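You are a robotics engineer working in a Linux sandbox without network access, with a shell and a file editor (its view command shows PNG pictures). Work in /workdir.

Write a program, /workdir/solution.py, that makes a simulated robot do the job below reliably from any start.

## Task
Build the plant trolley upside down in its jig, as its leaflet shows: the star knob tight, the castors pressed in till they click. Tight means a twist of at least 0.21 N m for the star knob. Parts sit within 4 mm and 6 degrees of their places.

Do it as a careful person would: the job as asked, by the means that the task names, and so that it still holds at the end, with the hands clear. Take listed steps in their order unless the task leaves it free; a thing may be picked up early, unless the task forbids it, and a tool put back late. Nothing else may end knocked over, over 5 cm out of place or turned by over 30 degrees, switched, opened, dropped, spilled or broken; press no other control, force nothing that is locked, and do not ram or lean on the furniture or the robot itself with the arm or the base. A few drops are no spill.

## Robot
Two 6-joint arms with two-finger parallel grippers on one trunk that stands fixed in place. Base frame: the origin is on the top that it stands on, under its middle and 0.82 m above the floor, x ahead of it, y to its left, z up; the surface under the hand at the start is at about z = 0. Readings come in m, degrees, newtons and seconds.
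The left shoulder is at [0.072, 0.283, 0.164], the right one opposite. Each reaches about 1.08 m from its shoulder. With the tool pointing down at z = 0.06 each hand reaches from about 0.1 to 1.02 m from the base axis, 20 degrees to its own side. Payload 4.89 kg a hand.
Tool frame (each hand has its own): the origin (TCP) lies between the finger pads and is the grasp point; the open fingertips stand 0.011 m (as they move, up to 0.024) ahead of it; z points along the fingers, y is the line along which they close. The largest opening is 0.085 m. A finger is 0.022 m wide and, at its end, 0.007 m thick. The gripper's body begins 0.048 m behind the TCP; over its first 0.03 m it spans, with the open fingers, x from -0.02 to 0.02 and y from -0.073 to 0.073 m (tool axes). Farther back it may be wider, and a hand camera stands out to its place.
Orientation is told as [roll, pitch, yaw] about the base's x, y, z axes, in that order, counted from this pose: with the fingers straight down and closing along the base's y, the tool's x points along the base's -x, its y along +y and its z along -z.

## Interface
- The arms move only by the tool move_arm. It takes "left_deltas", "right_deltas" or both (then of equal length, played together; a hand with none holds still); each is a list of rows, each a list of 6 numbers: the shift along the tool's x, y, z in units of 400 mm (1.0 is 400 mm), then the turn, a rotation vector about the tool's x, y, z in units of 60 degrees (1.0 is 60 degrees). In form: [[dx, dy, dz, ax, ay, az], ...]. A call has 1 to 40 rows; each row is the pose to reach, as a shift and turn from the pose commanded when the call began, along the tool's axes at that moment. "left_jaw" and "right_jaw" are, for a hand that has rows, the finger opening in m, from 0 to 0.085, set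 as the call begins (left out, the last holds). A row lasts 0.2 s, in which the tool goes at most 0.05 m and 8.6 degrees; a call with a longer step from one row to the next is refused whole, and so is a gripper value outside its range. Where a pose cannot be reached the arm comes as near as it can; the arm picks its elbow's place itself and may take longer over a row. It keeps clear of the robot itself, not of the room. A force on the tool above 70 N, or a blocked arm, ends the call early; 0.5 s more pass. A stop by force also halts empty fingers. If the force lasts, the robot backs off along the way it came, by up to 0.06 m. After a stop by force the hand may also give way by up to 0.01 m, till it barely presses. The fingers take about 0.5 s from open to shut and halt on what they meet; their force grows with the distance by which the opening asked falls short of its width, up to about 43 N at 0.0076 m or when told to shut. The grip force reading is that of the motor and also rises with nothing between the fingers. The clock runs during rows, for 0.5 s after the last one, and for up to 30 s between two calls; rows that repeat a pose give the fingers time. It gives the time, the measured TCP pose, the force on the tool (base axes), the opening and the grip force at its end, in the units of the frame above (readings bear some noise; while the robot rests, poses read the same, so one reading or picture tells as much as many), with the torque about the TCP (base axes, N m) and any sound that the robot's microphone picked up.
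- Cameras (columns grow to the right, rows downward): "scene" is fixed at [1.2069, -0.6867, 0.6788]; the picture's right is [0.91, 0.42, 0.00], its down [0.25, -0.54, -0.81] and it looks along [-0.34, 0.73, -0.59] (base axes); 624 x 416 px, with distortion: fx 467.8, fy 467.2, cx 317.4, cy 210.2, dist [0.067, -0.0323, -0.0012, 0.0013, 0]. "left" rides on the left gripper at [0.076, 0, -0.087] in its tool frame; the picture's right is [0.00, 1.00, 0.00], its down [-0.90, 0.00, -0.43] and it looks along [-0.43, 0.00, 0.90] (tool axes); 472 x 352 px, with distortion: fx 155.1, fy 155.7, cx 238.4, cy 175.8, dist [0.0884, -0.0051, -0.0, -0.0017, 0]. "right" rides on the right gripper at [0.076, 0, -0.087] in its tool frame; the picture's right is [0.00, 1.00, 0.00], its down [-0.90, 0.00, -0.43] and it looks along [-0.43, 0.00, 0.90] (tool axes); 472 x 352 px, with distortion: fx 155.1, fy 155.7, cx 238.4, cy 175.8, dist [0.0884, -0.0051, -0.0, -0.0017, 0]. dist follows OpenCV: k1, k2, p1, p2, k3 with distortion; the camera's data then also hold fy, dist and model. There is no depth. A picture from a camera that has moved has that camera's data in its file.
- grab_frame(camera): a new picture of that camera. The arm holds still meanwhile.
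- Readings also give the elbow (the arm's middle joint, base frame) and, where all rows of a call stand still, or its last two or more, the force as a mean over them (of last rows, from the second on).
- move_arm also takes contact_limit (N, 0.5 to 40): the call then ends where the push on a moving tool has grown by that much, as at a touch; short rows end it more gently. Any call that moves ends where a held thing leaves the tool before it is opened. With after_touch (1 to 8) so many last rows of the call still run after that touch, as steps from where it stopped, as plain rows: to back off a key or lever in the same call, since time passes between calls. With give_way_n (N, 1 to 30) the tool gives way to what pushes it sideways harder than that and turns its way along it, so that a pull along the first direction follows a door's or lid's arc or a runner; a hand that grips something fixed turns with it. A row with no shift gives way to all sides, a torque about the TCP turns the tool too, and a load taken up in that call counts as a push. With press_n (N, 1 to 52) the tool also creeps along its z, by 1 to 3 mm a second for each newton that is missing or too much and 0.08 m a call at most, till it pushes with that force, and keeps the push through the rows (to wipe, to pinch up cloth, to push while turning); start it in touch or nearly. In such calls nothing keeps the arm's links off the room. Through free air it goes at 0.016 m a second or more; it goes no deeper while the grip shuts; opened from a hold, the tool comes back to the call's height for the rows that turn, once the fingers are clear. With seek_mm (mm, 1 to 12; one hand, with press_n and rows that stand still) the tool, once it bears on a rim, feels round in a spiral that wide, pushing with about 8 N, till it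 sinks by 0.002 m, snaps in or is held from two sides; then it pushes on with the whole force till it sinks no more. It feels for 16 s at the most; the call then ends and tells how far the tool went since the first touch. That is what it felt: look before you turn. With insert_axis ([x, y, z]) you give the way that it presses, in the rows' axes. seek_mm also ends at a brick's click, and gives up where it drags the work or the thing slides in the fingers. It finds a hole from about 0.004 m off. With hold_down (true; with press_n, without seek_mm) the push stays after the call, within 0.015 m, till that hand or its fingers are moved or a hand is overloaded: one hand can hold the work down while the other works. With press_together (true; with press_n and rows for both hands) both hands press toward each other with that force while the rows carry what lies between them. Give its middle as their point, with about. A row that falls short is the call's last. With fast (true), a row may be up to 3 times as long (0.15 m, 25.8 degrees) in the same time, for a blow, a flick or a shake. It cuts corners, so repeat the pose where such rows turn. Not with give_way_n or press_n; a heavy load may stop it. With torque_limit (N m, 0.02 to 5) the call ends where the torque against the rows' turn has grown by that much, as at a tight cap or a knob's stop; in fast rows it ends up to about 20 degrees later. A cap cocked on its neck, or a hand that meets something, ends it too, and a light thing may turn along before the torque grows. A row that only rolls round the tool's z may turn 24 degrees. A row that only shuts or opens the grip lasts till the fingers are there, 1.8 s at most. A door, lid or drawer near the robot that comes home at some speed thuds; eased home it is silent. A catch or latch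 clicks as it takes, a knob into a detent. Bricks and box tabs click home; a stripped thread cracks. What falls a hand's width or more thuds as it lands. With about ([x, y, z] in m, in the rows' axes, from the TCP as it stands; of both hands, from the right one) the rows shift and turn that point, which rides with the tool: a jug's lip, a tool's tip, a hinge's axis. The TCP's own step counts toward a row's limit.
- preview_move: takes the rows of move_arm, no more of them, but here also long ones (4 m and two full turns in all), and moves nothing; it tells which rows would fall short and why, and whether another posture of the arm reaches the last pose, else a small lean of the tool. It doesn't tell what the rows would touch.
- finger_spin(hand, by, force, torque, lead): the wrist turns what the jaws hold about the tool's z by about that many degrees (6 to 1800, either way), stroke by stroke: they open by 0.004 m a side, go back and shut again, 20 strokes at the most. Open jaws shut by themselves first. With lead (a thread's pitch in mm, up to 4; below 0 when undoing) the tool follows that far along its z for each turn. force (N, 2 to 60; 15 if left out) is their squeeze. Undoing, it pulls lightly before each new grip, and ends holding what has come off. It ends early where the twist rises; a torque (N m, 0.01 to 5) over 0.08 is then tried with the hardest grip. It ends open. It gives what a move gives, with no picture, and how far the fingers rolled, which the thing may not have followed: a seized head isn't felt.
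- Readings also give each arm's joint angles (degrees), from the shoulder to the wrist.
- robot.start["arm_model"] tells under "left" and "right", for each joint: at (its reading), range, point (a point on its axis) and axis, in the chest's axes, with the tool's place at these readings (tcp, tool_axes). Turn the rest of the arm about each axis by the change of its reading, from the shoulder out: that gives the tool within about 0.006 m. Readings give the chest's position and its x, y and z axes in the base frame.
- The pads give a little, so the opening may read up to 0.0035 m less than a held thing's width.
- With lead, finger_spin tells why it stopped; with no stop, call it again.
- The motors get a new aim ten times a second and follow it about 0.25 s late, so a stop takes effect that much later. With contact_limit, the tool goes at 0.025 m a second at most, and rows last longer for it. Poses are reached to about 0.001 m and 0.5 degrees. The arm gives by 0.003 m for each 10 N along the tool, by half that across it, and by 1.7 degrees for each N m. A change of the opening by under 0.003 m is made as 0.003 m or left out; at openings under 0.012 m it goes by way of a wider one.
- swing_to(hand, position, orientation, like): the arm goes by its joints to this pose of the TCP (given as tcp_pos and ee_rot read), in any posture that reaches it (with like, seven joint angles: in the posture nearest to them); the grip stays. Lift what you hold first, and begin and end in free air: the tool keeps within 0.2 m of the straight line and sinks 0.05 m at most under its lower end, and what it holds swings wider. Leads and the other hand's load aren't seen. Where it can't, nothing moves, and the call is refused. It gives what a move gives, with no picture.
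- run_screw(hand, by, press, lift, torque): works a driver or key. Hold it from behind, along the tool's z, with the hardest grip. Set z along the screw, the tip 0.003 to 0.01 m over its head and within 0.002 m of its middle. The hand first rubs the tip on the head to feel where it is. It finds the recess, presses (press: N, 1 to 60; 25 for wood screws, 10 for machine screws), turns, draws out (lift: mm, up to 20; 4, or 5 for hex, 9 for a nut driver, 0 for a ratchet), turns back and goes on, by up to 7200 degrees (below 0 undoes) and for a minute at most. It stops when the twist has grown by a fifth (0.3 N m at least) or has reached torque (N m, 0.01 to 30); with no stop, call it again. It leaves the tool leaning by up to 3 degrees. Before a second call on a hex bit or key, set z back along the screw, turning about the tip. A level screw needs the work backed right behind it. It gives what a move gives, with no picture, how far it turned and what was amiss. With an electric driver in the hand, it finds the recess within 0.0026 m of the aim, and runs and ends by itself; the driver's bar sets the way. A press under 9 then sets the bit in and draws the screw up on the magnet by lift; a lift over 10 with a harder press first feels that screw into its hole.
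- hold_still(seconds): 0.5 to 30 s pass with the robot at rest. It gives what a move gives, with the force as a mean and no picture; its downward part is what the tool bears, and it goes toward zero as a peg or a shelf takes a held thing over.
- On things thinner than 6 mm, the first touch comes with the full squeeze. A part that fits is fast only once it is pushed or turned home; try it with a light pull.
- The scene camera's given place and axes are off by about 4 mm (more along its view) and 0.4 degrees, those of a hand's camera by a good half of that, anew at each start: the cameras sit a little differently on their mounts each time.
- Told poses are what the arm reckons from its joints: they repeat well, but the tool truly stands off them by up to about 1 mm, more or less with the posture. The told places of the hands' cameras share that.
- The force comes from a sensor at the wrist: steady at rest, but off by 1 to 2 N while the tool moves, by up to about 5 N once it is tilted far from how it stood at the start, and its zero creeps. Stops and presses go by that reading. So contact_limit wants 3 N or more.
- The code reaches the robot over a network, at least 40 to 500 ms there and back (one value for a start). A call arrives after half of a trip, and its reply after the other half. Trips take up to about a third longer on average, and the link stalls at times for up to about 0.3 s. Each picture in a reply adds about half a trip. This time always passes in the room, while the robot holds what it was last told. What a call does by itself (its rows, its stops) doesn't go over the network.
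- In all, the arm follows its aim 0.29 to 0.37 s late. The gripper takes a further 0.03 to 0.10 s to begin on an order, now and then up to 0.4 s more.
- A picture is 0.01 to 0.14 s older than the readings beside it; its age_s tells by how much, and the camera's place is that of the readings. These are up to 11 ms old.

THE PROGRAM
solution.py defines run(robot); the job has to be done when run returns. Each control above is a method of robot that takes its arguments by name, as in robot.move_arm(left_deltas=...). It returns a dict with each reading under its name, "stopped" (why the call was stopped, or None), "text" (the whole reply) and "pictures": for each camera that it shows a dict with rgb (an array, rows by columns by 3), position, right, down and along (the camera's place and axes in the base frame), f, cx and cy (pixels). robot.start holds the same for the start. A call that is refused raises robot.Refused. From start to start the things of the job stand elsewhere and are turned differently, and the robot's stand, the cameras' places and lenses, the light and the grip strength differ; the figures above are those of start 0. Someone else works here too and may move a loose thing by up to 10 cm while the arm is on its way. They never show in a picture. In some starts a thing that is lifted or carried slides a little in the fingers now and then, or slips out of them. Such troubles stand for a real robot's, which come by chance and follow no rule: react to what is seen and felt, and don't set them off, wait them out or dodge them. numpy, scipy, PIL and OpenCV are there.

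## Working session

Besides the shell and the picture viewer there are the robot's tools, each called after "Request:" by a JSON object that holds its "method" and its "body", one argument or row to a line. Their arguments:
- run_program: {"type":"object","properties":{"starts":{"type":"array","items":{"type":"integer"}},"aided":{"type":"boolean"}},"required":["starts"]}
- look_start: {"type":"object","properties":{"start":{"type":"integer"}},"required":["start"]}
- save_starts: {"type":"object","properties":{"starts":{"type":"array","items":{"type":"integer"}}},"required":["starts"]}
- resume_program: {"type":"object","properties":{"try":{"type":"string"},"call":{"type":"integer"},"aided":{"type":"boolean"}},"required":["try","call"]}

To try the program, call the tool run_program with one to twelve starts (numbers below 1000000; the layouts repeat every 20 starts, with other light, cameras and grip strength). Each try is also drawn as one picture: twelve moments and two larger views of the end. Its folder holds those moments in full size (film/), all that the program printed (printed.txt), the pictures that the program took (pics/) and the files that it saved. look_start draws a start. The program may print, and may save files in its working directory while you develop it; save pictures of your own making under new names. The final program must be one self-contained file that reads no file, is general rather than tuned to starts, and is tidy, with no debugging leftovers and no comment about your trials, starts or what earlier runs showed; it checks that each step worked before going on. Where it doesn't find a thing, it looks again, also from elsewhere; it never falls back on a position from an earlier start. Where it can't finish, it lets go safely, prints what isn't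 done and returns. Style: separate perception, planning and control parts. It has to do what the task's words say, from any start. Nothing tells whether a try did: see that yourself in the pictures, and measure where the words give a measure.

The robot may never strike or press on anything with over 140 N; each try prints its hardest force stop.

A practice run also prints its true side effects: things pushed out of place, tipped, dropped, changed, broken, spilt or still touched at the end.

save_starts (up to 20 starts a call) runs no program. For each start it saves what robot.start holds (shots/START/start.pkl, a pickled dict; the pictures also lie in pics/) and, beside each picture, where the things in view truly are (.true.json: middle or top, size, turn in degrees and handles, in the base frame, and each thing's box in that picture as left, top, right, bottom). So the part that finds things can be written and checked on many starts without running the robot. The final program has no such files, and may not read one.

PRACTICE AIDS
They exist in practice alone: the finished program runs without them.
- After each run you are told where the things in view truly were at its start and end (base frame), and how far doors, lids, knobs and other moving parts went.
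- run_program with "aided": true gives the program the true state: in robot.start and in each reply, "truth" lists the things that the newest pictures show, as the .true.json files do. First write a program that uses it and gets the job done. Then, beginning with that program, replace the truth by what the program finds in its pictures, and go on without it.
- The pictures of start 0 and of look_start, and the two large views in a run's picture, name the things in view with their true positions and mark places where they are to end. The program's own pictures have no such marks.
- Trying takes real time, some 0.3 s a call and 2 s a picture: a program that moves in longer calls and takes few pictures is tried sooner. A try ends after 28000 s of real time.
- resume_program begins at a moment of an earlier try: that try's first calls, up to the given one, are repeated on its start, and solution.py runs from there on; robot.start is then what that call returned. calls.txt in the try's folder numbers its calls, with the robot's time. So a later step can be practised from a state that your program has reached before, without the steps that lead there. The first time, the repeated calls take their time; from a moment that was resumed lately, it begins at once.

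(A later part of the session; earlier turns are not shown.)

```bash
cd /workdir; cat src/0_head.py
```

```text
"""Builds the plant trolley upside down in its jig.

The file has five parts: geometry, the kit's shapes, perception, planning and control.
The job at its end strings them together. Lengths are in m, angles in degrees, forces in N,
and a pose is a 4 x 4 matrix in the robot's base frame.
"""
import contextlib
import copy
import functools
import itertools
from dataclasses import dataclass, field, replace

import cv2
import numpy as np
from scipy.optimize import least_squares
from scipy.spatial import ConvexHull, KDTree
from scipy.spatial.transform import Rotation


# ======================================================================================
# Geometry
# ======================================================================================

UP = np.array([0.0, 0.0, 1.0])
FINGERS_DOWN = np.diag([-1.0, 1.0, -1.0, 1.0])
inverse = np.linalg.inv
length = np.linalg.norm


def frame(x=0.0, y=0.0, z=0.0, yaw=0.0, pitch=0.0, roll=0.0):
    pose = np.eye(4)
    pose[:3, :3] = Rotation.from_euler('xyz', [roll, pitch, yaw], degrees=True).as_matrix()
    pose[:3, 3] = x, y, z
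    return pose


def place(pose):
    return pose[..., :3, 3]


def heading(pose):
    return np.degrees(np.arctan2(pose[1, 0], pose[0, 0]))


def tilt(pose):
    return np.degrees(np.arccos(np.clip(pose[2, 2], -1, 1)))


def attitude(pose):
    """Roll and pitch."""
    x, y, z = pose[2, :3]
    return tuple(np.degrees([np.arctan2(y, z), np.arctan2(-x, np.hypot(y, z))]))


def shifted(pose, shift):
    moved = pose.copy()
    moved[..., :3, 3] += shift
    return moved


def twisted(pose, twist):
    """The pose moved by a shift and a rotation vector along its own axes; for many twists, many poses."""
    twist = np.asarray(twist, float)
    step = np.tile(np.eye(4), twist.shape[:-1] + (1, 1))
    step[..., :3, :3] = Rotation.from_rotvec(twist[..., 3:]).as_matrix()
    step[..., :3, 3] = twist[..., :3]
    return pose @ step


def turned(pose, turns):
    return pose @ np.array([frame(yaw=turn) for turn in turns])


def twist_between(first, second):
    step = inverse(first) @ second
    return np.r_[place(step), Rotation.from_matrix(step[:3, :3]).as_rotvec()]


def carried(pose, points):
    """Points given in a pose's own axes, in the axes of its parent."""
    return np.asarray(points) @ np.swapaxes(pose[..., :3, :3], -1, -2) + place(pose)[..., None, :]


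def unit(vectors):
    return vectors / np.maximum(length(vectors, axis=-1, keepdims=True), 1e-12)


def wrapped(angle):
    return (angle + 180) % 360 - 180


def circle(radius, z=0.0, x=0.0, y=0.0, count=32):
    angles = np.linspace(0, 2 * np.pi, count, endpoint=False)
    return np.c_[x + radius * np.cos(angles), y + radius * np.sin(angles), np.full(count, z)]


def cylinder(radius, low, high, x=0.0, y=0.0):
    return np.vstack([circle(radius, low, x, y), circle(radius, high, x, y)])


def cuboid(low, high, steps=(2, 2, 2)):
    return np.array(list(itertools.product(*map(np.linspace, low, high, steps))))


def level_grid(half, pitch):
    """Rows and columns of points that fill a level rectangle round the origin."""
    xs, ys = (np.arange(-extent, extent, pitch) for extent in half[:2])
    return np.stack(np.meshgrid(xs, ys, [0.0], indexing='ij'), axis=-1)[:, :, 0]


def crosses(points, eye, planes, grow=0.0, nearest=0.0):
    """Which lines of sight from points to an eye pass through a convex solid."""
    outside = points @ planes[:, :3].T + planes[:, 3] - grow
    rate = (eye - points) @ planes[:, :3].T
    at = -outside / np.where(np.abs(rate) < 1e-12, 1e-12, rate)
    enters = np.where(rate < -1e-12, at, -np.inf).max(axis=1)
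    leaves = np.where(rate >= -1e-12, at, np.inf).min(axis=1)
    return np.maximum(enters, nearest) < np.minimum(leaves, 1.0)


def all_round(count):
    """Directions spread evenly over a sphere."""
    z, angles = np.linspace(-1, 1, count), np.arange(count) * np.pi * (3 - np.sqrt(5))
    return np.c_[np.sqrt(1 - z * z) * np.cos(angles), np.sqrt(1 - z * z) * np.sin(angles), z]


@dataclass
class Box:
    pose: np.ndarray
    half: np.ndarray

    @staticmethod
    def around(pose, low, high):
        low, high = np.array(low), np.array(high)
        return Box(pose @ frame(*(low + high) / 2), (high - low) / 2)

    def distance(self, points):
        beyond = np.abs((points - place(self.pose)) @ self.pose[:3, :3]) - self.half
        return length(np.maximum(beyond, 0), axis=-1) + np.minimum(beyond.max(axis=-1), 0)


# ======================================================================================
# The kit and the gripper
# ======================================================================================

# Colour directions in which a shape stands out from what surrounds it.
GREENER = (-0.5, 1.0, -0.5)
REDDER = (0.9, 0.2, -0.4)
BLUER = (-0.7, 0.0, 0.7)
LIGHTER = (0.58, 0.58, 0.58)
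DARKER = (-0.58, -0.58, -0.58)
ANY = (0.0, 0.0, 0.0)


class Piece:
    """A convex solid or a flat mark of a part: its stuff, and the contrast that its outline shows."""

    def __init__(self, cloud, stuff=None, contrast=None, hole=False):
        self.cloud, self.stuff, self.contrast, self.hole = np.asarray(cloud, float), stuff, contrast, hole
        _, extents, axes = np.linalg.svd(self.cloud - self.cloud[0], full_matrices=False)
        self.solid, self.normal = extents[2] > 1e-6, axes[2]
        self.planes = np.unique(ConvexHull(self.cloud).equations.round(7), axis=0) if self.solid else None


def surface_points(pieces, count=4000):
    """Points spread over the outside of a part's solids, with their normals and the stuff at each."""
    solids = [piece for piece in pieces if piece.solid]
    hulls = [ConvexHull(piece.cloud) for piece in solids]
    corners = np.vstack([hull.points[hull.simplices] for hull in hulls])
    areas = length(np.cross(corners[:, 1] - corners[:, 0], corners[:, 2] - corners[:, 0]), axis=1)
    faces = np.searchsorted(np.cumsum(areas), (np.arange(count) + 0.5) / count * areas.sum())
    points = np.einsum('ij,ijk->ik', np.random.default_rng(0).dirichlet(np.ones(3), count), corners[faces])
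    normals = np.vstack([hull.equations[:, :3] for hull in hulls])[faces]
    stuffs = np.concatenate([[piece.stuff] * hull.nsimplex for piece, hull in zip(solids, hulls)])[faces]
    bare = np.all([((points + 1e-4 * normals) @ piece.planes[:, :3].T + piece.planes[:, 3]).max(axis=1) > 0
                   for piece in solids], axis=0)
    return points[bare], normals[bare], stuffs[bare]


class Appearance:
    """A few points of a part's surface, and how much area each of them shows to an eye in any direction."""

    DIRECTIONS = all_round(400)

    def __init__(self, pieces, count=260):
        points, normals, stuffs = surface_points(pieces)
        chosen, gaps = [], np.full(len(points), np.inf)
        for _ in range(count):
            chosen.append(gaps.argmax())
            gaps = np.minimum(gaps, length(points - points[chosen[-1]], axis=1))
        shares = np.bincount(KDTree(points[chosen]).query(points)[1], minlength=count) / len(points)
        self.points, self.stuffs, normals = points[chosen], stuffs[chosen], normals[chosen]
        self.areas = 4 * shares * np.maximum(self.DIRECTIONS @ normals.T, 0)
        for piece in pieces:
            if piece.solid:
                self.areas *= [~crosses(self.points + 0.0005 * normals, eye, piece.planes) for eye in self.DIRECTIONS]
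            elif piece.hole:
                away = self.points - piece.cloud.mean(axis=0)
                in_hole = (length(away, axis=1) < np.ptp(piece.cloud[:, 0]) / 2) & (np.abs(away[:, 2]) < 1e-4)
                self.areas[:, in_hole] *= -1


@dataclass(eq=False)
class Kind:
    """A kind of part. Its origin lies on its axis, and z points up when it is fitted."""
    name: str
    pieces: list
    turns: tuple = (0,)         # turns about z that leave it the same
    count: int = 1
    stands: float = 0.0         # height of the origin over the board as the kit is laid out
    droop: float = 0.0          # how far it leans as it is laid out
    patches: tuple = ()         # what gives it away: a stuff, how large a patch of it shows, and at what z
    width: float = 0.0          # between the finger pads, which close along its y
    grasps: tuple = ()          # where the fingers may end: along x, and their lowest corner's depth under the origin
    bite: float = 1.0           # how far over that corner the pads may first meet it
    pinches: tuple = ()         # ways to take it lying: a frame between the pads, with y across them, and the width
    rests: tuple = ((0, 0),)    # roll and pitch at which it can be left on the board
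    tumbles: float = 170.0      # how far it tips over when it falls
    blind: tuple = ()           # moves that hardly change how it looks
    travel: float = 0.0         # from first meeting its seat to sitting in it
    slack: float = 0.0025       # how far over its seat it may be let go

    def __post_init__(self):
        self.cloud = np.vstack([piece.cloud for piece in self.pieces])
        self.low, self.high = self.cloud.min(axis=0), self.cloud.max(axis=0)
        self.middle = (self.low + self.high) / 2

    def appearance(self):
        return Appearance(self.pieces)

    def whole(self):
        """The same kind, known by all its edges and not just those that show best when it is upright."""
        pieces = [Piece(piece.cloud, piece.stuff, piece.contrast or ANY, piece.hole) for piece in self.pieces]
        return replace(self, pieces=pieces)

    def edges(self, pose):
        return self if pose[2, 2] > 0.97 else self.whole


ROUND = tuple(range(0, 360, 15))
BOARD_THICKNESS = 0.012
BEAM_HEIGHT = 0.024
BOLT_HEIGHT = 0.011             # over the beams' top
HOLE_PITCH = 0.115              # from the bolt to each castor hole
HOLE_RADIUS = 0.0077
AXLE = (0.015, 0.0, 0.0263)     # of a castor's wheels
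TYRE_RADIUS, TYRE_GAP = 0.020, 0.021
JIG_BLOCKS = ((0, 0, 0.153, 0.019), (-0.059, 0, 0.012, 0.032), (0.059, 0, 0.012, 0.032))   # middles and half sizes
LEAFLET_SLOPE = 59.0
BOARD_COLOUR = (140, 163, 180)


def slab(low, high, stuff, contrast):
    """A block, known by its top face."""
    return [Piece(cuboid(low, high, (15, 5, 2)), stuff), Piece(cuboid(high, low, (2, 2, 1)), stuff, contrast)]


def beam_pieces():
    holes = [Piece(circle(HOLE_RADIUS, x=x), 'wood', LIGHTER, hole=True) for x in (-HOLE_PITCH, HOLE_PITCH)]
    return holes + slab((-0.14, -0.022, -BEAM_HEIGHT), (0.14, 0.022, 0), 'wood', REDDER)


def washer_pieces():
    hole = [Piece(circle(0.0043, z), 'steel', ANY, hole=True) for z in (0, -0.003)]
    return hole + [Piece(cylinder(0.015, -0.003, 0), 'steel'), Piece(circle(0.015), 'steel', ANY)]


def knob_pieces():
    lobes = [cylinder(0.0048, -0.009, 0, x, y) for y, x, _ in circle(0.0124, count=5)]
    core = [cylinder(0.0132, -0.009, 0), cylinder(0.008, -0.021, -0.009)]
    bore = Piece(circle(0.003, -0.021), 'green', GREENER, hole=True)
    return [Piece(cloud, 'green', GREENER) for cloud in lobes + core] + [bore]


def guard_pieces():
    top = cuboid((-0.022, -0.0255, -0.003), (0.0295, 0.0255, 0))
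    sides = [cuboid((-0.022, 0.0225, -0.018), (0.0295, 0.0255, -0.003)) * (1, side, 1) for side in (1, -1)]
    end = cuboid((0.0255, -0.0225, -0.018), (0.0295, 0.0225, -0.003))
    return ([Piece(cloud, 'green') for cloud in [top, end] + sides] + [Piece(top[top[:, 2] == 0], 'green', GREENER)]
            + [Piece(circle(HOLE_RADIUS, z), 'green', GREENER, hole=True) for z in (0, -0.003)])


def socket_pieces():
    bore = [Piece(circle(0.0047, z), 'white', ANY, hole=True) for z in (0, -0.026)]
    return bore + [Piece(cylinder(0.011, -0.006, 0), 'white'), Piece(cylinder(0.007, -0.026, -0.006), 'white'),
                   Piece(circle(0.011), 'white', ANY)]


def castor_pieces():
    tyre = np.vstack([cylinder(TYRE_RADIUS, 0.0112, 0.0172), cylinder(0.0192, 0.0105, 0.018)])
    fork, tail = (carried(frame(0.0292, 0, 0.0265, pitch=-10.6), cuboid((back, -0.0066, -0.0076), (0, 0.0066, 0.0076)))
                  for back in (-0.028, -0.002))
    pieces = [Piece(cylinder(0.0085, 0.0015, 0.0245), 'dark', DARKER), Piece(fork, 'dark'), Piece(tail, 'dark', DARKER),
              Piece(cylinder(0.008, 0, 0.0015), 'steel'),
              Piece(np.vstack([cylinder(0.0036, -0.018, 0), circle(0.002, -0.020)]), 'steel')]
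    for side in (frame(*AXLE, roll=roll) for roll in (90, -90)):
        pieces += [Piece(carried(side, tyre), 'tyre', ANY),
                   Piece(carried(side, cylinder(0.0143, 0.018, 0.019)), 'dark'),
                   Piece(carried(side, circle(0.0143, 0.019)), 'dark', DARKER)]
    return pieces


BOARD = Kind('board', slab((-0.155, -0.43, -BOARD_THICKNESS), (0.155, 0.43, 0), None, BLUER))
LEAFLET = Kind('leaflet', slab((-0.309, -0.21, -0.003), (0, 0.21, 0), None, ANY))
LABEL = Kind('label', slab((-0.009, -0.066, -0.001), (0.009, 0.066, 0), 'white', None))
HOLE = Kind('hole', [Piece(circle(HOLE_RADIUS), None, LIGHTER, hole=True)], ROUND,
            stands=BEAM_HEIGHT, patches=(('shade', 0.015, 0),))
STUDDED_BEAM = Kind('studded beam', beam_pieces(), (0, 180), stands=BEAM_HEIGHT)
CROSS_BEAM = Kind('cross beam', beam_pieces() + [Piece(circle(0.004), 'wood', LIGHTER, hole=True)], (0, 180),
                  stands=BEAM_HEIGHT, width=0.044, grasps=((-0.047, 0.019), (0.047, 0.019)), travel=BEAM_HEIGHT,
                  pinches=((frame(x=0.047, z=-0.012), 0.044),), tumbles=8.0,
                  blind=tuple(frame(x=0.006 * step) for step in range(-18, 19)))
WASHER = Kind('washer', washer_pieces(), ROUND, stands=0.015, patches=(('steel', 0.03, 0),),
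              width=0.030, grasps=((0, 0.0058), (0, 0.0036)), bite=0.0028, travel=BOLT_HEIGHT, slack=0.005,
              pinches=((frame(z=-0.0015), 0.030), (frame(x=0.009, z=-0.0015, roll=90), 0.003)), tumbles=25.0)
KNOB = Kind('star knob', knob_pieces(), tuple(range(0, 360, 72)), stands=0.021, patches=(('green', 0.032, -0.005),),
            width=0.033, grasps=((0, 0.012),), travel=0.008,
            pinches=((frame(y=0.002, z=-0.0065, yaw=90), 0.033), (frame(z=-0.016, yaw=90), 0.016),
                     (frame(z=-0.0105, roll=90), 0.021)),
            rests=((0, 0), (60, 0), (85, 0), (180, 0)))
GUARD = Kind('end guard', guard_pieces(), count=4, stands=0.018, patches=(('green', 0.06, -0.008),),
             width=0.051, grasps=((0.003, 0.012), (-0.006, 0.011), (-0.011, 0.009)), bite=0.005, travel=0.015,
             pinches=((frame(x=0.004, z=-0.009), 0.051), (frame(x=0.004, z=-0.002, yaw=90), 0.0515)),
             rests=((0, 0), (90, 0), (-90, 0), (0, 90), (180, 0)))
SOCKET = Kind('socket', socket_pieces(), ROUND, count=4, stands=0.028,
              patches=(('shade', 0.01, -0.002), ('white', 0.026, -0.004)),
              width=0.022, grasps=((0, 0.0085), (0, 0.0055)), bite=0.0025, travel=0.020, slack=0.004,
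              pinches=((frame(z=-0.004), 0.022), (frame(z=-0.018), 0.014), (frame(z=-0.013, roll=90), 0.026)),
              rests=((0, 0), (0, 79), (0, 100), (0, 180)))
CASTOR = Kind('castor', castor_pieces(), count=4, stands=0.0235, droop=2.0, patches=(('dark', 0.04, 0.024),),
              width=0.038, grasps=((0.009, -0.014),), travel=0.020, slack=0.005,
              pinches=((frame(*AXLE), 0.038),
                       *((frame(*AXLE, pitch=pitch) @ frame(y=side * 0.0145, yaw=90), 0.040)
                         for pitch in range(0, 180, 45) for side in (1, -1))),
              rests=((0, 50), (90, -79), (-90, -79), (90, 0), (-90, 0)),
              blind=tuple(frame(*AXLE, pitch=pitch) @ inverse(frame(*AXLE)) for pitch in range(-28, 29, 7)))
LOOSE_KINDS = (CROSS_BEAM, WASHER, KNOB, GUARD, SOCKET, CASTOR)
FASTENED_KINDS = (KNOB, CASTOR)
# What a kind is laid out on: half its width, how far it goes on past the last part, and its top from the parts' origin.
RACKS = ((CASTOR, 0.019, 0.025, -0.0015), (SOCKET, 0.0175, 0.021, -0.0115), (WASHER, 0.008, 0.008, -0.003))

PAD_WIDTH = 0.022
FULL_OPENING = 0.085
CAMERA_IN_TOOL = frame(0.076, 0.0, -0.087, pitch=-25.6) @ frame(yaw=90)


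def fingertip_reach(opening):
    """How far the fingertips stand ahead of the TCP."""
    return np.interp(opening, [0.022, 0.03, 0.044, 0.055, 0.07, 0.085], [0.0243, 0.0237, 0.0223, 0.0206, 0.0165, 0.011])


def gripper_pieces(opening):
    """The gripper as its camera sees it, in the tool's axes."""
    tip, gap = fingertip_reach(opening), opening / 2
    pad = cuboid((-0.011, gap + 0.001, tip - 0.037), (0.011, gap + 0.008, tip))
    root = cuboid((-0.014, gap, tip - 0.048), (0.014, gap + 0.026, tip - 0.038))
    back = np.vstack([root, cuboid((-0.007, gap + 0.005, tip - 0.012), (0.007, gap + 0.014, tip - 0.011))])
    link = np.vstack([root, cuboid((-0.02, 0.01, -0.07), (0.02, 0.07, -0.06))])
    clouds = [cloud * (1, side, 1) for cloud in (pad, back, link) for side in (1, -1)]
    return [Piece(cloud) for cloud in clouds + [cuboid((-0.022, -0.07, -0.09), (0.022, 0.07, -0.05))]]


@dataclass(eq=False)
class Part:
    kind: Kind
    pose: np.ndarray
    fitted: bool = False
    lost: bool = False          # its pose is only where it was last known to be
    astray: bool = False        # it has left its place in the kit
    fast: bool = False          # it has clicked in or been screwed tight
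    seat: 'Seat' = None         # that it was fitted into
    failed: list = field(default_factory=list)      # tool poses at which it could not be taken

    @property
    def box(self):
        return Box.around(self.pose, self.kind.low, self.kind.high)

    @property
    def cloud(self):
        return carried(self.pose, self.kind.cloud)

    @property
    def middle(self):
        return place(self.box.pose)


@dataclass(eq=False)
class Seat:
    """Where a part belongs, or may wait: a pose on the part that carries it."""
    kind: Kind
    base: Part
    offset: np.ndarray
    final: bool = True

    @property
    def pose(self):
        return self.base.pose @ self.offset

    @property
    def turns(self):
        """The turns about z at which a part may be put there."""
        return ROUND if self.kind is KNOB and self.final else self.kind.turns

    def turned(self, turn):
        return replace(self, offset=self.offset @ frame(yaw=turn))

    def holds(self, part, leeway=0.0035):
        """Whether a part is in this seat. A knob or a castor may have some way to go yet."""
        misses = np.array([twist_between(pose, part.pose) for pose in turned(self.pose, self.turns)])
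        if part.fast:
            return length(misses[0, :3]) < 0.008
        way_to_go = {KNOB: 0.013, CASTOR: 0.005}.get(self.kind, 0.002)
        near = length(misses[0, :2]) < leeway and -0.003 < misses[0, 2] < way_to_go
        return near and np.degrees(length(misses[:, 3:], axis=1).min()) < (9 if self.turns is ROUND else 4)


@dataclass
class Load:
    """A part in a gripper, with its pose in the tool's axes and its width between the pads."""
    part: Part
    hold: np.ndarray
    width: float
    match: float = 0.0          # how well a picture bore that pose out when it was taken
    doubts: int = 0             # from 2 on it is not fitted from this hold, from 4 on it is put down anywhere


def fixture(pose, low, high):
    return Part(Kind('fixture', slab(low, high, 'wood', None)), pose, fitted=True)


@dataclass
class World:
    """What is known of the bench."""
    board: Part
    leaflet: Part
    parts: list = field(default_factory=list)
    fixtures: list = field(default_factory=list)

    @property
    def floor(self):
        return place(self.board.pose)[2]

    def ground(self, points):
        """The height of the board or the table under these points."""
        local = carried(inverse(self.board.pose), points)
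        return self.floor - BOARD_THICKNESS * (np.abs(local[..., :2]) > BOARD.high[:2]).any(axis=-1)

    def all(self, kind):
        return [part for part in self.parts if part.kind is kind]

    def loose(self, kind):
        return [part for part in self.all(kind) if not part.fitted]

    def things(self, without=None):
        return [part for part in self.parts if part is not without and not part.lost] + self.fixtures + [self.leaflet]

    def near(self, point, without=None):
        return [thing for thing in self.things(without) if thing.box.distance(point) < 0.15]

    def add_fixtures(self):
        """Notes the racks, the washer's post and the jig's blocks, from the parts that they hold."""
        across, along = self.board.pose[:3, :2].T
        for kind, half, margin, top in RACKS:
            rest = sorted(self.all(kind), key=lambda part: place(part.pose) @ along)
            while rest:
                first = place(rest[0].pose)
                row = [part for part in rest if abs((place(part.pose) - first) @ across) < half]
                rest = [part for part in rest if part not in row]
                span = (place(row[-1].pose) - first) @ along
                self.fixtures.append(fixture(frame(*first, heading(self.board.pose)),
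                                             (-half, -margin, -kind.stands), (half, span + margin, top)))
        for beam, (x, y, half_x, half_y) in itertools.product(self.all(STUDDED_BEAM), JIG_BLOCKS):
            foot = beam.pose @ frame(x, y, -BEAM_HEIGHT)
            self.fixtures.append(fixture(foot, (-half_x, -half_y, 0), (half_x, half_y, 0.010)))
```

```bash
cd /workdir; cat src/2_planning.py; cat dev/ed.py; cat build.sh
```

```text
# ======================================================================================
# Planning
# ======================================================================================

SIDES = ('left', 'right')
LEANS = (0, 4, 8, 12, 16, 20, 23, 25, 27, 30, 33)
ROW_SHIFT, ROW_TURN = 0.04, 8.0
FINGER_PLAY = 0.014             # how much wider than a part the fingers open
LINK_HEIGHT = 0.06              # that the arm keeps over the table
MOVE_COST = 4.0                 # of setting a part down on its way, in units of strain
EASY_COST = 25.0                # under which a plan is taken without seeking a longer one


class ArmModel:
    """The links of one arm, for telling whether it reaches a pose and where they lie then."""

    def __init__(self, start, side):
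        model = start['arm_model'][side]
        chest = np.array(start['chest axes'])
        points = np.array(model['point']) @ chest + start['chest position']
        axes = np.array(model['axis']) @ chest
        self.base = points[0]
        self.upper, self.fore = (length(np.cross(points[b] - points[a], axes[1])) for a, b in ((1, 3), (3, 4)))
        self.offset = (points[5] - points[0]) @ axes[1]
        self.wrist = abs((points[6] - points[5]) @ axes[5])
        self.tool = abs((np.array(model['tcp']) - model['point'][5]) @ model['axis'][6])
        widest = np.radians(model['range'][3][1])
        self.span = np.sqrt(self.upper ** 2 + self.fore ** 2 - 2 * self.upper * self.fore * np.cos(widest))
        self.most_roll = model['range'][6][1]

    def solve(self, poses):
        """For each pose: reach to spare, bearing, wrist roll, and spheres (x, y, z, radius) around the links."""
        along = poses[:, :3, 2]
        hub = place(poses) - self.tool * along
        out = hub - self.base
        bearing = np.arctan2(out[:, 1], out[:, 0]) - np.arcsin(np.clip(self.offset / length(out[:, :2], axis=1), -1, 1))
        ahead = np.c_[np.cos(bearing), np.sin(bearing), np.zeros(len(poses))]
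        across = np.cross(UP, ahead)
        neck = unit(np.cross(along, across))
        knuckle = hub - self.wrist * neck
        wrist = knuckle - self.offset * across
        stretch = length(wrist - self.base, axis=1)
        rise = np.arcsin((wrist - self.base)[:, 2] / stretch) + np.arccos(np.clip(
            (self.upper ** 2 + stretch ** 2 - self.fore ** 2) / (2 * self.upper * stretch), -1, 1))
        elbow = self.base + self.upper * (np.cos(rise)[:, None] * ahead + np.sin(rise)[:, None] * UP)
        front = -poses[:, :3, 0]
        roll = np.degrees(np.arctan2((np.cross(front, neck) * along).sum(axis=1), (front * neck).sum(axis=1)))
        inward, housing = np.sign(self.offset) * across, elbow + 0.235 * (wrist - elbow)
        links = [(elbow + 0.02 * inward, elbow + 0.14 * inward, 0.058, 4),
                 (elbow + 0.007 * inward, housing + 0.007 * inward, 0.052, 5),
                 (housing + 0.007 * inward, wrist + 0.007 * inward, 0.0455, 14),
                 (wrist, knuckle, 0.041, 6), (knuckle, hub, 0.041, 4), (hub, hub + 0.084 * along, 0.04, 4)]
        spheres = [np.c_[a + (b - a) * share, np.full(len(poses), radius)]
                   for a, b, radius, count in links for share in np.linspace(0, 1, count)]
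        return self.span - stretch, np.degrees(bearing), roll, np.stack(spheres, axis=1)


def gripper_spheres(opening):
    """Spheres (x, y, z, radius) round the gripper, its fingertips as far out as when they close on something."""
    tip, gap = fingertip_reach(opening - FINGER_PLAY), opening / 2
    finger = [(x, gap + y, tip, 0.0) for x in (-PAD_WIDTH / 2, PAD_WIDTH / 2) for y in (0.0, 0.007)]
    finger += [(x, gap + 0.008, tip - 0.018, 0.008) for x in (-0.004, 0.004)]
    finger += [(0.0, gap + 0.0035, tip - 0.0035, 0.0035)]
    finger += [(0.0, gap + 0.015, tip - 0.038, 0.015), (0.0, 0.053, -0.063, 0.02)]
    body = [(0, 0, -0.085, 0.04), (0, 0, -0.125, 0.04), (*place(CAMERA_IN_TOOL), 0.025)]
    return np.vstack([finger, np.array(finger) * (1, -1, 1, 1), body])


def load_spheres(load):
    kind = load.part.kind
    points = cuboid(kind.low, kind.high, ((kind.high - kind.low) / 0.02).astype(int) + 2)
    return np.c_[carried(load.hold, points), np.zeros(len(points))]


def leaning(yaw, lean=0.0, towards=0.0):
    """A tool pose at the origin, the fingers leaning out of the vertical towards a heading."""
    return frame(yaw=towards, pitch=-lean) @ frame(yaw=yaw - towards) @ FINGERS_DOWN


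def look_pose(work):
    """The pose from which the hand's camera shows the spot where the fingers are to work."""
    look = work @ frame(x=-0.04, z=-0.07)
    look[..., 2, 3] = np.maximum(look[..., 2, 3], work[..., 2, 3] + 0.045)
    return look


def way_out(tool, part, width):
    """The shift that takes open fingers clear of a part: upwards, but along the faces of the pads."""
    way = unit(UP - tool[2, 1] * tool[:3, 1])
    lowest = (carried(tool, gripper_spheres(width + FINGER_PLAY)[:4, :3]) @ way).min()
    return way * ((part.cloud @ way).max() - lowest + 0.01)


@dataclass
class Grip:
    """A tool pose in a part's axes. With a plain one, from above and across its y, the part can be fitted."""
    pose: np.ndarray
    width: float
    cost: float
    plain: bool


@functools.cache
def plain_grips(kind):
    grips, deepest = [], max(depth for _, depth in kind.grasps)
    for (spot, depth), lean, way, yaw in itertools.product(kind.grasps, LEANS, (1, -1), (0, 180)):
        if lean or way > 0:
            slope = np.radians(lean)
            aside = max(PAD_WIDTH / 2 - kind.bite / max(np.tan(slope), 1e-6), 0.0) * np.cos(slope)
            tip = frame(spot + way * aside, kind.middle[1], PAD_WIDTH / 2 * np.sin(slope) - depth)
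            grips.append(Grip(tip @ leaning(yaw, way * lean) @ frame(z=-fingertip_reach(kind.width)), kind.width,
                              600 * (deepest - depth), plain=kind is not KNOB or not lean))
    return grips


@functools.cache
def pinch_grips(kind):
    """Grips from all round each of a kind's pinches, where no wider bit of the part comes between the pads."""
    grips, points = [], surface_points(kind.pieces)[0]
    holds = ((0.0, 0.011, 1.0), (0.0, 0.006, 1.5), (0.0, 0.003, 3.0), (0.006, 0.004, 3.0), (-0.006, 0.004, 3.0))
    for (pinch, width), pitch, yaw, (aside, past, cost) in itertools.product(kind.pinches, ROUND, (0, 180), holds):
        tip = pinch @ frame(pitch=pitch) @ frame(x=aside, z=past, yaw=yaw)
        x, y, z = carried(inverse(tip), points).T
        covered = (np.abs(x) < PAD_WIDTH / 2 + 0.0015) & (z < 0.0015)
        if np.abs(y[covered]).max() < width / 2 + 0.0008 and z[covered].min() > -0.06:
            grips.append(Grip(tip @ frame(z=-fingertip_reach(width)), width, cost, plain=False))
    return grips


@dataclass
class Transfer:
    """One hand's way to take a part, turned about its z, and to put it somewhere."""
    cost: float
    side: str
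    part: Part
    turn: float
    grip: Grip
    target: Seat

    @property
    def pick(self):
        return self.part.pose @ frame(yaw=self.turn) @ self.grip.pose


class Planner:
    def __init__(self, start, world):
        self.arms = {side: ArmModel(start, side) for side in SIDES}
        self.world = world

    def margins(self, side, poses, opening, without=None, load=None):
        """For each pose, what is to spare: reach, wrist roll, room for the links and room for the hand."""
        arm = self.arms[side]
        reach, _, roll, links = arm.solve(poses)
        link_gaps = np.minimum(self.world.leaflet.box.distance(links[..., :3]), links[..., 2] - LINK_HEIGHT)
        link_room = (link_gaps - links[..., 3]).min(axis=1)
        spheres = np.vstack([gripper_spheres(opening)] + ([load_spheres(load)] if load else []))
        centres = carried(poses, spheres[:, :3])
        hand_room = (centres[..., 2] - self.world.ground(centres) - spheres[:, 3]).min(axis=1)
        for box in [thing.box for thing in self.world.things(without)]:
            near = (box.distance(place(poses)) < 0.2) & (reach > -0.01)
            hand_room[near] = np.minimum(hand_room[near], (box.distance(centres[near]) - spheres[:, 3]).min(axis=1))
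        return reach, arm.most_roll - np.abs(roll), link_room, hand_room

    def strain(self, side, poses, opening, without=None):
        """How ill each pose suits the arm; infinite where it can't be taken."""
        reach, roll, link_room, hand_room = self.margins(side, poses, opening, without)
        possible = (reach > 0.002) & (roll > 2) & (link_room > 0.002) & (hand_room > 0)
        tight = sum(weight * np.exp(-np.maximum(margin, -0.02) / scale) for margin, weight, scale in (
            (reach, 3, 0.006), (roll, 3, 3.0), (link_room, 20, 0.007), (hand_room, 2, 0.003)))
        lean = np.degrees(np.arccos(np.clip(-poses[:, 2, 2], -1, 1)))
        camera_low, fingers_askew = np.maximum(-poses[:, 2, 0], 0), np.abs(poses[:, 2, 1])
        return np.where(possible, tight + lean / 20 + 4 * (camera_low + fingers_askew), np.inf)

    def work_strain(self, side, part, poses, grips, leeway=0.001, most_slant=0.22):
        """The same for holding a part at each pose by each grip, where the fingers may stop short by some leeway."""
        tools = poses[:, None] @ np.array([grip.pose for grip in grips])
        upward = tools[..., 2, :3]
        fair = (upward[..., 2] < -0.47) & (upward[..., 0] > -0.67) & (np.abs(upward[..., 1]) < most_slant)
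        strains = np.full(fair.shape, np.inf)
        widths = np.array([grip.width for grip in grips])
        for width in np.unique(widths):
            chosen = fair & (widths == width)
            work = tools[chosen]
            strain, over = np.zeros(len(work)), shifted(work, (part.kind.travel + 0.012) * UP)
            for weight, stage in ((1.0, shifted(work, leeway * UP)), (0.3, over), (0.3, look_pose(work))):
                left = np.isfinite(strain)
                if left.any():
                    strain[left] += weight * self.strain(side, stage[left], width + FINGER_PLAY, part)
            strains[chosen] = strain
        return strains

    def put_strain(self, side, part, seat, grips):
        """For each of a seat's turns and each grip, the strain of putting a part there."""
        strains = self.work_strain(side, part, turned(seat.pose, seat.turns), grips, 0.004 if seat.final else 0.001)
        return np.where([grip.plain or not seat.final for grip in grips], strains, np.inf)

    def pick_strain(self, side, part, grips):
        """For each of a part's turns and each grip, the strain of taking it, which is more where that failed before."""
        poses = turned(part.pose, part.kind.turns)
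        strains = self.work_strain(side, part, poses, grips, most_slant=0.6) + [grip.cost for grip in grips]
        tools = poses[:, None] @ np.array([grip.pose for grip in grips])
        for failed in part.failed:
            likeness = np.abs(tools[..., :3, 1] @ failed[:3, 1]) + tools[..., :3, 2] @ failed[:3, 2]
            strains += 8 * np.exp(5 * (likeness - 2))
        return strains

    def free_spots(self, without, room, apart):
        """Points on the board with nothing within some room, the freest first and some way apart."""
        steps = [np.arange(room - half, half - room + 1e-6, 0.025) for half in BOARD.high[:2]]
        spots = carried(self.world.board.pose, list(itertools.product(*steps, [0.0])))
        gaps = np.min([thing.box.distance(spots + 0.01 * UP) for thing in self.world.things(without)], axis=0)
        chosen = []
        for index in np.argsort(-gaps)[:np.count_nonzero(gaps > room)]:
            if all(length(spots[index] - spot) > apart for spot in chosen):
                chosen.append(spots[index])
        return chosen

    def stops(self, part, rests, apart):
        """Where a part may be left on its way: on free spots of the board, a castor also in an empty socket."""
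        kind, board, stops = part.kind, self.world.board, []
        for (roll, pitch), spot in itertools.product(rests, self.free_spots(part, 0.05, apart)):
            lying = Part(kind, frame(roll=roll, pitch=pitch))
            rest = shifted(lying.pose, -np.r_[lying.middle[:2], lying.cloud[:, 2].min()])
            span = 360 if (roll + pitch) % 180 else 360 // len(kind.turns)
            stops += [Seat(kind, board, inverse(board.pose) @ frame(*spot, yaw) @ rest, final=False)
                      for yaw in range(0, span, 30)]
        taken = [place(castor.pose) for castor in self.world.all(CASTOR) if castor is not part]
        for socket in self.world.all(SOCKET) if kind is CASTOR else ():
            if socket.fitted and length(taken - place(socket.pose), axis=1).min() > 0.01:
                stops += [Seat(kind, socket, frame(yaw=yaw), final=False) for yaw in range(0, 360, 30)]
        return stops

    def onward(self, part, seat, stops, grips):
        """For the seat and each stop: the least cost of getting a part that is left there into the seat."""
        costs = np.array([grip.cost for grip in grips])
        strains = np.array([[self.put_strain(side, part, target, grips).min(axis=0) for side in SIDES]
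                            for target in [seat] + stops])
        left = np.r_[0.0, np.full(len(stops), np.inf)]
        for _ in range(6):
            in_hand = (strains + left[:, None, None]).min(axis=0)
            left[1:] = MOVE_COST + (strains[1:] + costs + in_hand).min(axis=(1, 2))
        return left, strains + left[:, None, None]

    def choices(self, part, rests):
        """Ever wider choices of stops and grips: none, upright for changing hands, and lying for turning it over."""
        kind = part.kind
        yield [], plain_grips(kind)
        yield self.stops(part, [rest for rest in rests if not any(rest)], 0.03), plain_grips(kind)
        yield self.stops(part, rests, 0.09), plain_grips(kind) + pinch_grips(kind)

    def transfer(self, parts, seat):
        """The first move of the easiest way to bring one of the parts into a seat, or None."""
        options, rests, lies = [], seat.kind.rests, parts[0].pose
        if tilt(lies) > 45 and all(frame(roll=roll, pitch=pitch)[2, :3] @ lies[2, :3] < 0.97 for roll, pitch in rests):
            rests += (attitude(lies),)
        for stops, grips in self.choices(parts[0], rests):
            targets = [seat] + stops
            left, totals = self.onward(parts[0], seat, stops, grips)
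            for part, (number, side) in itertools.product(parts, enumerate(SIDES)):
                picks = self.pick_strain(side, part, grips)
                index = (picks.min(axis=0) + totals[:, number].min(axis=0)).argmin()
                grip, stop = grips[index], totals[:, number, index].argmin()
                cost, turn, target_turn = self.least_roll(side, part, targets[stop], grip, picks[:, index])
                options.append(Transfer(cost + left[stop], side, part, turn, grip, targets[stop].turned(target_turn)))
            best = min(options, key=lambda option: option.cost)
            if best.cost < EASY_COST:
                break
        return best if np.isfinite(best.cost) else None

    def least_roll(self, side, part, target, grip, picks):
        """The cost and the turns at both ends of a move, taking those that roll the wrist least."""
        first, second = (self.arms[side].solve(turned(pose, turns) @ grip.pose)[2]
                         for pose, turns in ((part.pose, part.kind.turns), (target.pose, target.turns)))
        rolling = np.abs(first[:, None]) / 600 + np.abs(first[:, None] - second) / 300
        costs = picks[:, None] + self.put_strain(side, part, target, [grip]).T + rolling
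        pick, put = np.unravel_index(costs.argmin(), costs.shape)
        return costs.min(), part.kind.turns[pick], target.turns[put]

    def target(self, side, load, seat):
        """Where to put a part as it lies in the fingers now, or None."""
        part, options = load.part, []
        grip = Grip(inverse(load.hold), load.width, 0.0, plain=load.doubts < 2)
        for stops, grips in self.choices(part, part.kind.rests):
            for target, left in zip([seat] + stops, self.onward(part, seat, stops, grips)[0]):
                costs = self.put_strain(side, part, target, [grip])[:, 0] + left
                options.append((costs.min(), target.turned(target.turns[costs.argmin()])))
            cost, target = min(options, key=lambda option: option[0])
            if cost < EASY_COST:
                break
        return target if np.isfinite(cost) and load.doubts < 4 else None

    def drag(self, part):
        """How shut fingers can draw a part into the open: the side, the pose on its top and the shift; or None."""
        cloud, boxes = part.cloud, [thing.box for thing in self.world.near(part.middle, part)]
        top = cloud[cloud[:, 2] > cloud[:, 2].max() - 0.002].mean(axis=0)
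        inward = unit((place(self.world.board.pose) - top) * (1, 1, 0))
        shift = max(circle(0.03, count=16), key=lambda way: 0.1 * way @ inward + sum(
            min([box.distance(cloud + share * way).min() for box in boxes] + [0.03]) for share in (0.2, 0.6, 1.0)))
        options = []
        for side in SIDES:
            poses = self.fan(side, top, ROUND) @ frame(z=-fingertip_reach(0.0))
            strains = sum(self.strain(side, shifted(poses, way), 0.0, part)
                          for way in (0.002 * UP, shift + 0.002 * UP, 0.03 * UP))
            options.append((strains.min(), side, poses[strains.argmin()]))
        strain, side, pose = min(options, key=lambda option: option[0])
        return (side, pose, shift) if np.isfinite(strain) else None

    def fan(self, side, point, yaws):
        """Tool poses at a point, with the fingers leaning more and more away from the shoulder."""
        bearing = np.degrees(np.arctan2(*(point - self.arms[side].base)[1::-1]))
        return np.array([frame(*point) @ leaning(heading(self.world.board.pose) + yaw, lean, bearing)
                         for yaw in yaws for lean in LEANS])

    def viewpoints(self, side, point, yaws, offset):
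        """For each yaw that allows one, the easiest pose at some offset from a point; and what they cost together."""
        poses, cost = [], 0.0
        for yaw in yaws:
            fan = np.concatenate([self.fan(side, point, [yaw]) @ frame(*offset) @ frame(z=-back) for back in (0, 0.03)])
            strains = self.strain(side, fan, FULL_OPENING) + np.repeat((0, 2), len(LEANS))
            cost += min(strains.min(), 30)
            poses += [fan[strains.argmin()]] if np.isfinite(strains.min()) else []
        return poses, cost

    def park(self, side):
        """A pose over the board's end, out of the other hand's way."""
        corner = (BOARD.low[0] + 0.06, np.sign(self.arms[side].base[1]) * (BOARD.high[1] - 0.04), 0.19)
        return frame(*carried(self.world.board.pose, [corner])[0]) @ FINGERS_DOWN

    def between(self, side, start, goal):
        """Poses along the straight way to a goal, turning the way round that the wrist allows."""
        ends = np.array([start, goal])
        _, bearing, roll, _ = self.arms[side].solve(ends)
        axis = np.cross(-UP, ends[:, :3, 2])
        leans = unit(axis) * np.arcsin(np.clip(length(axis, axis=1, keepdims=True), 0, 1))
        upright = Rotation.from_rotvec(-leans).as_matrix() @ ends[:, :3, :3] @ FINGERS_DOWN[:3, :3]
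        yaws = bearing + roll + wrapped(np.array([heading(turn) for turn in upright]) - bearing - roll)
        turn = abs(yaws[1] - yaws[0]) + np.degrees(length(leans[1] - leans[0]))
        count = int(np.ceil(max(length(place(goal) - place(start)) / ROW_SHIFT, turn / ROW_TURN, 1e-6)))
        shares = np.arange(1, count + 1)[:, None] / count
        poses = np.array([frame(yaw=yaw) @ FINGERS_DOWN for yaw in yaws[0] + (yaws[1] - yaws[0]) * shares[:, 0]])
        tips = Rotation.from_rotvec(leans[0] + (leans[1] - leans[0]) * shares).as_matrix()
        poses[:, :3, :3] = tips @ poses[:, :3, :3]
        return shifted(poses, place(start) + (place(goal) - place(start)) * shares)

    def route(self, side, start, goal, opening, load=None):
        """Poses that lead to a goal, passing as low as leaves room all round."""
        without = load.part if load else None
        at_ends = [margin.min() for margin in self.margins(side, np.array([start, goal]), opening, without, load)]
        wanted = np.minimum((0.004, 1.0, 0.03, 0.02), np.array(at_ends) - 0.001)
        best, choice = np.inf, None
        for height, along_tool in itertools.product(np.arange(min(start[2, 3], goal[2, 3]), 0.45, 0.02), (True, False)):
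            corners = [start]
            for end in (start, goal):
                way = end[:3, 2] / end[2, 2] if along_tool else UP
                corners += [shifted(end, (height - end[2, 3]) * way)] if end[2, 3] < height - 0.005 else []
            legs = [self.between(side, a, b) for a, b in zip(corners, corners[1:] + [goal])]
            poses = np.concatenate([np.concatenate([leg, leg[-1:]]) for leg in legs])[:-1]
            steps = np.diff(np.vstack([place(start), place(poses)]), axis=0)
            fine = np.concatenate([poses, shifted(poses, -steps / 2)])
            least = np.array([margin.min() for margin in self.margins(side, fine, opening, without, load)])
            lack = np.maximum(wanted - least, 0) @ (3.0, 0.001, 1.0, 2.0)
            if lack < best - 0.001:
                best, choice = lack, poses
            if best < 0.001:
                break
        return choice
import os; os.chdir('/workdir')
H,P,G,C,J=['src/'+f for f in ('0_head.py','1_perception.py','2_planning.py','3_control.py','4_job.py')]
def sub(f,a,b,n=1):
    s=open(f).read(); assert s.count(a)>=1,(f,a); open(f,'w').write(s.replace(a,b) if n==0 else s.replace(a,b,n))
def between(f,a,b,new):
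    s=open(f).read(); i=s.index(a); j=s.index(b,i) if b else len(s); open(f,'w').write(s[:i]+new+s[j:])
#!/bin/bash
# ./build.sh [tail files...]
cd /workdir; cat src/[0-9]_*.py "$@" > solution.py; python3 -m py_compile solution.py && wc -l solution.py
```

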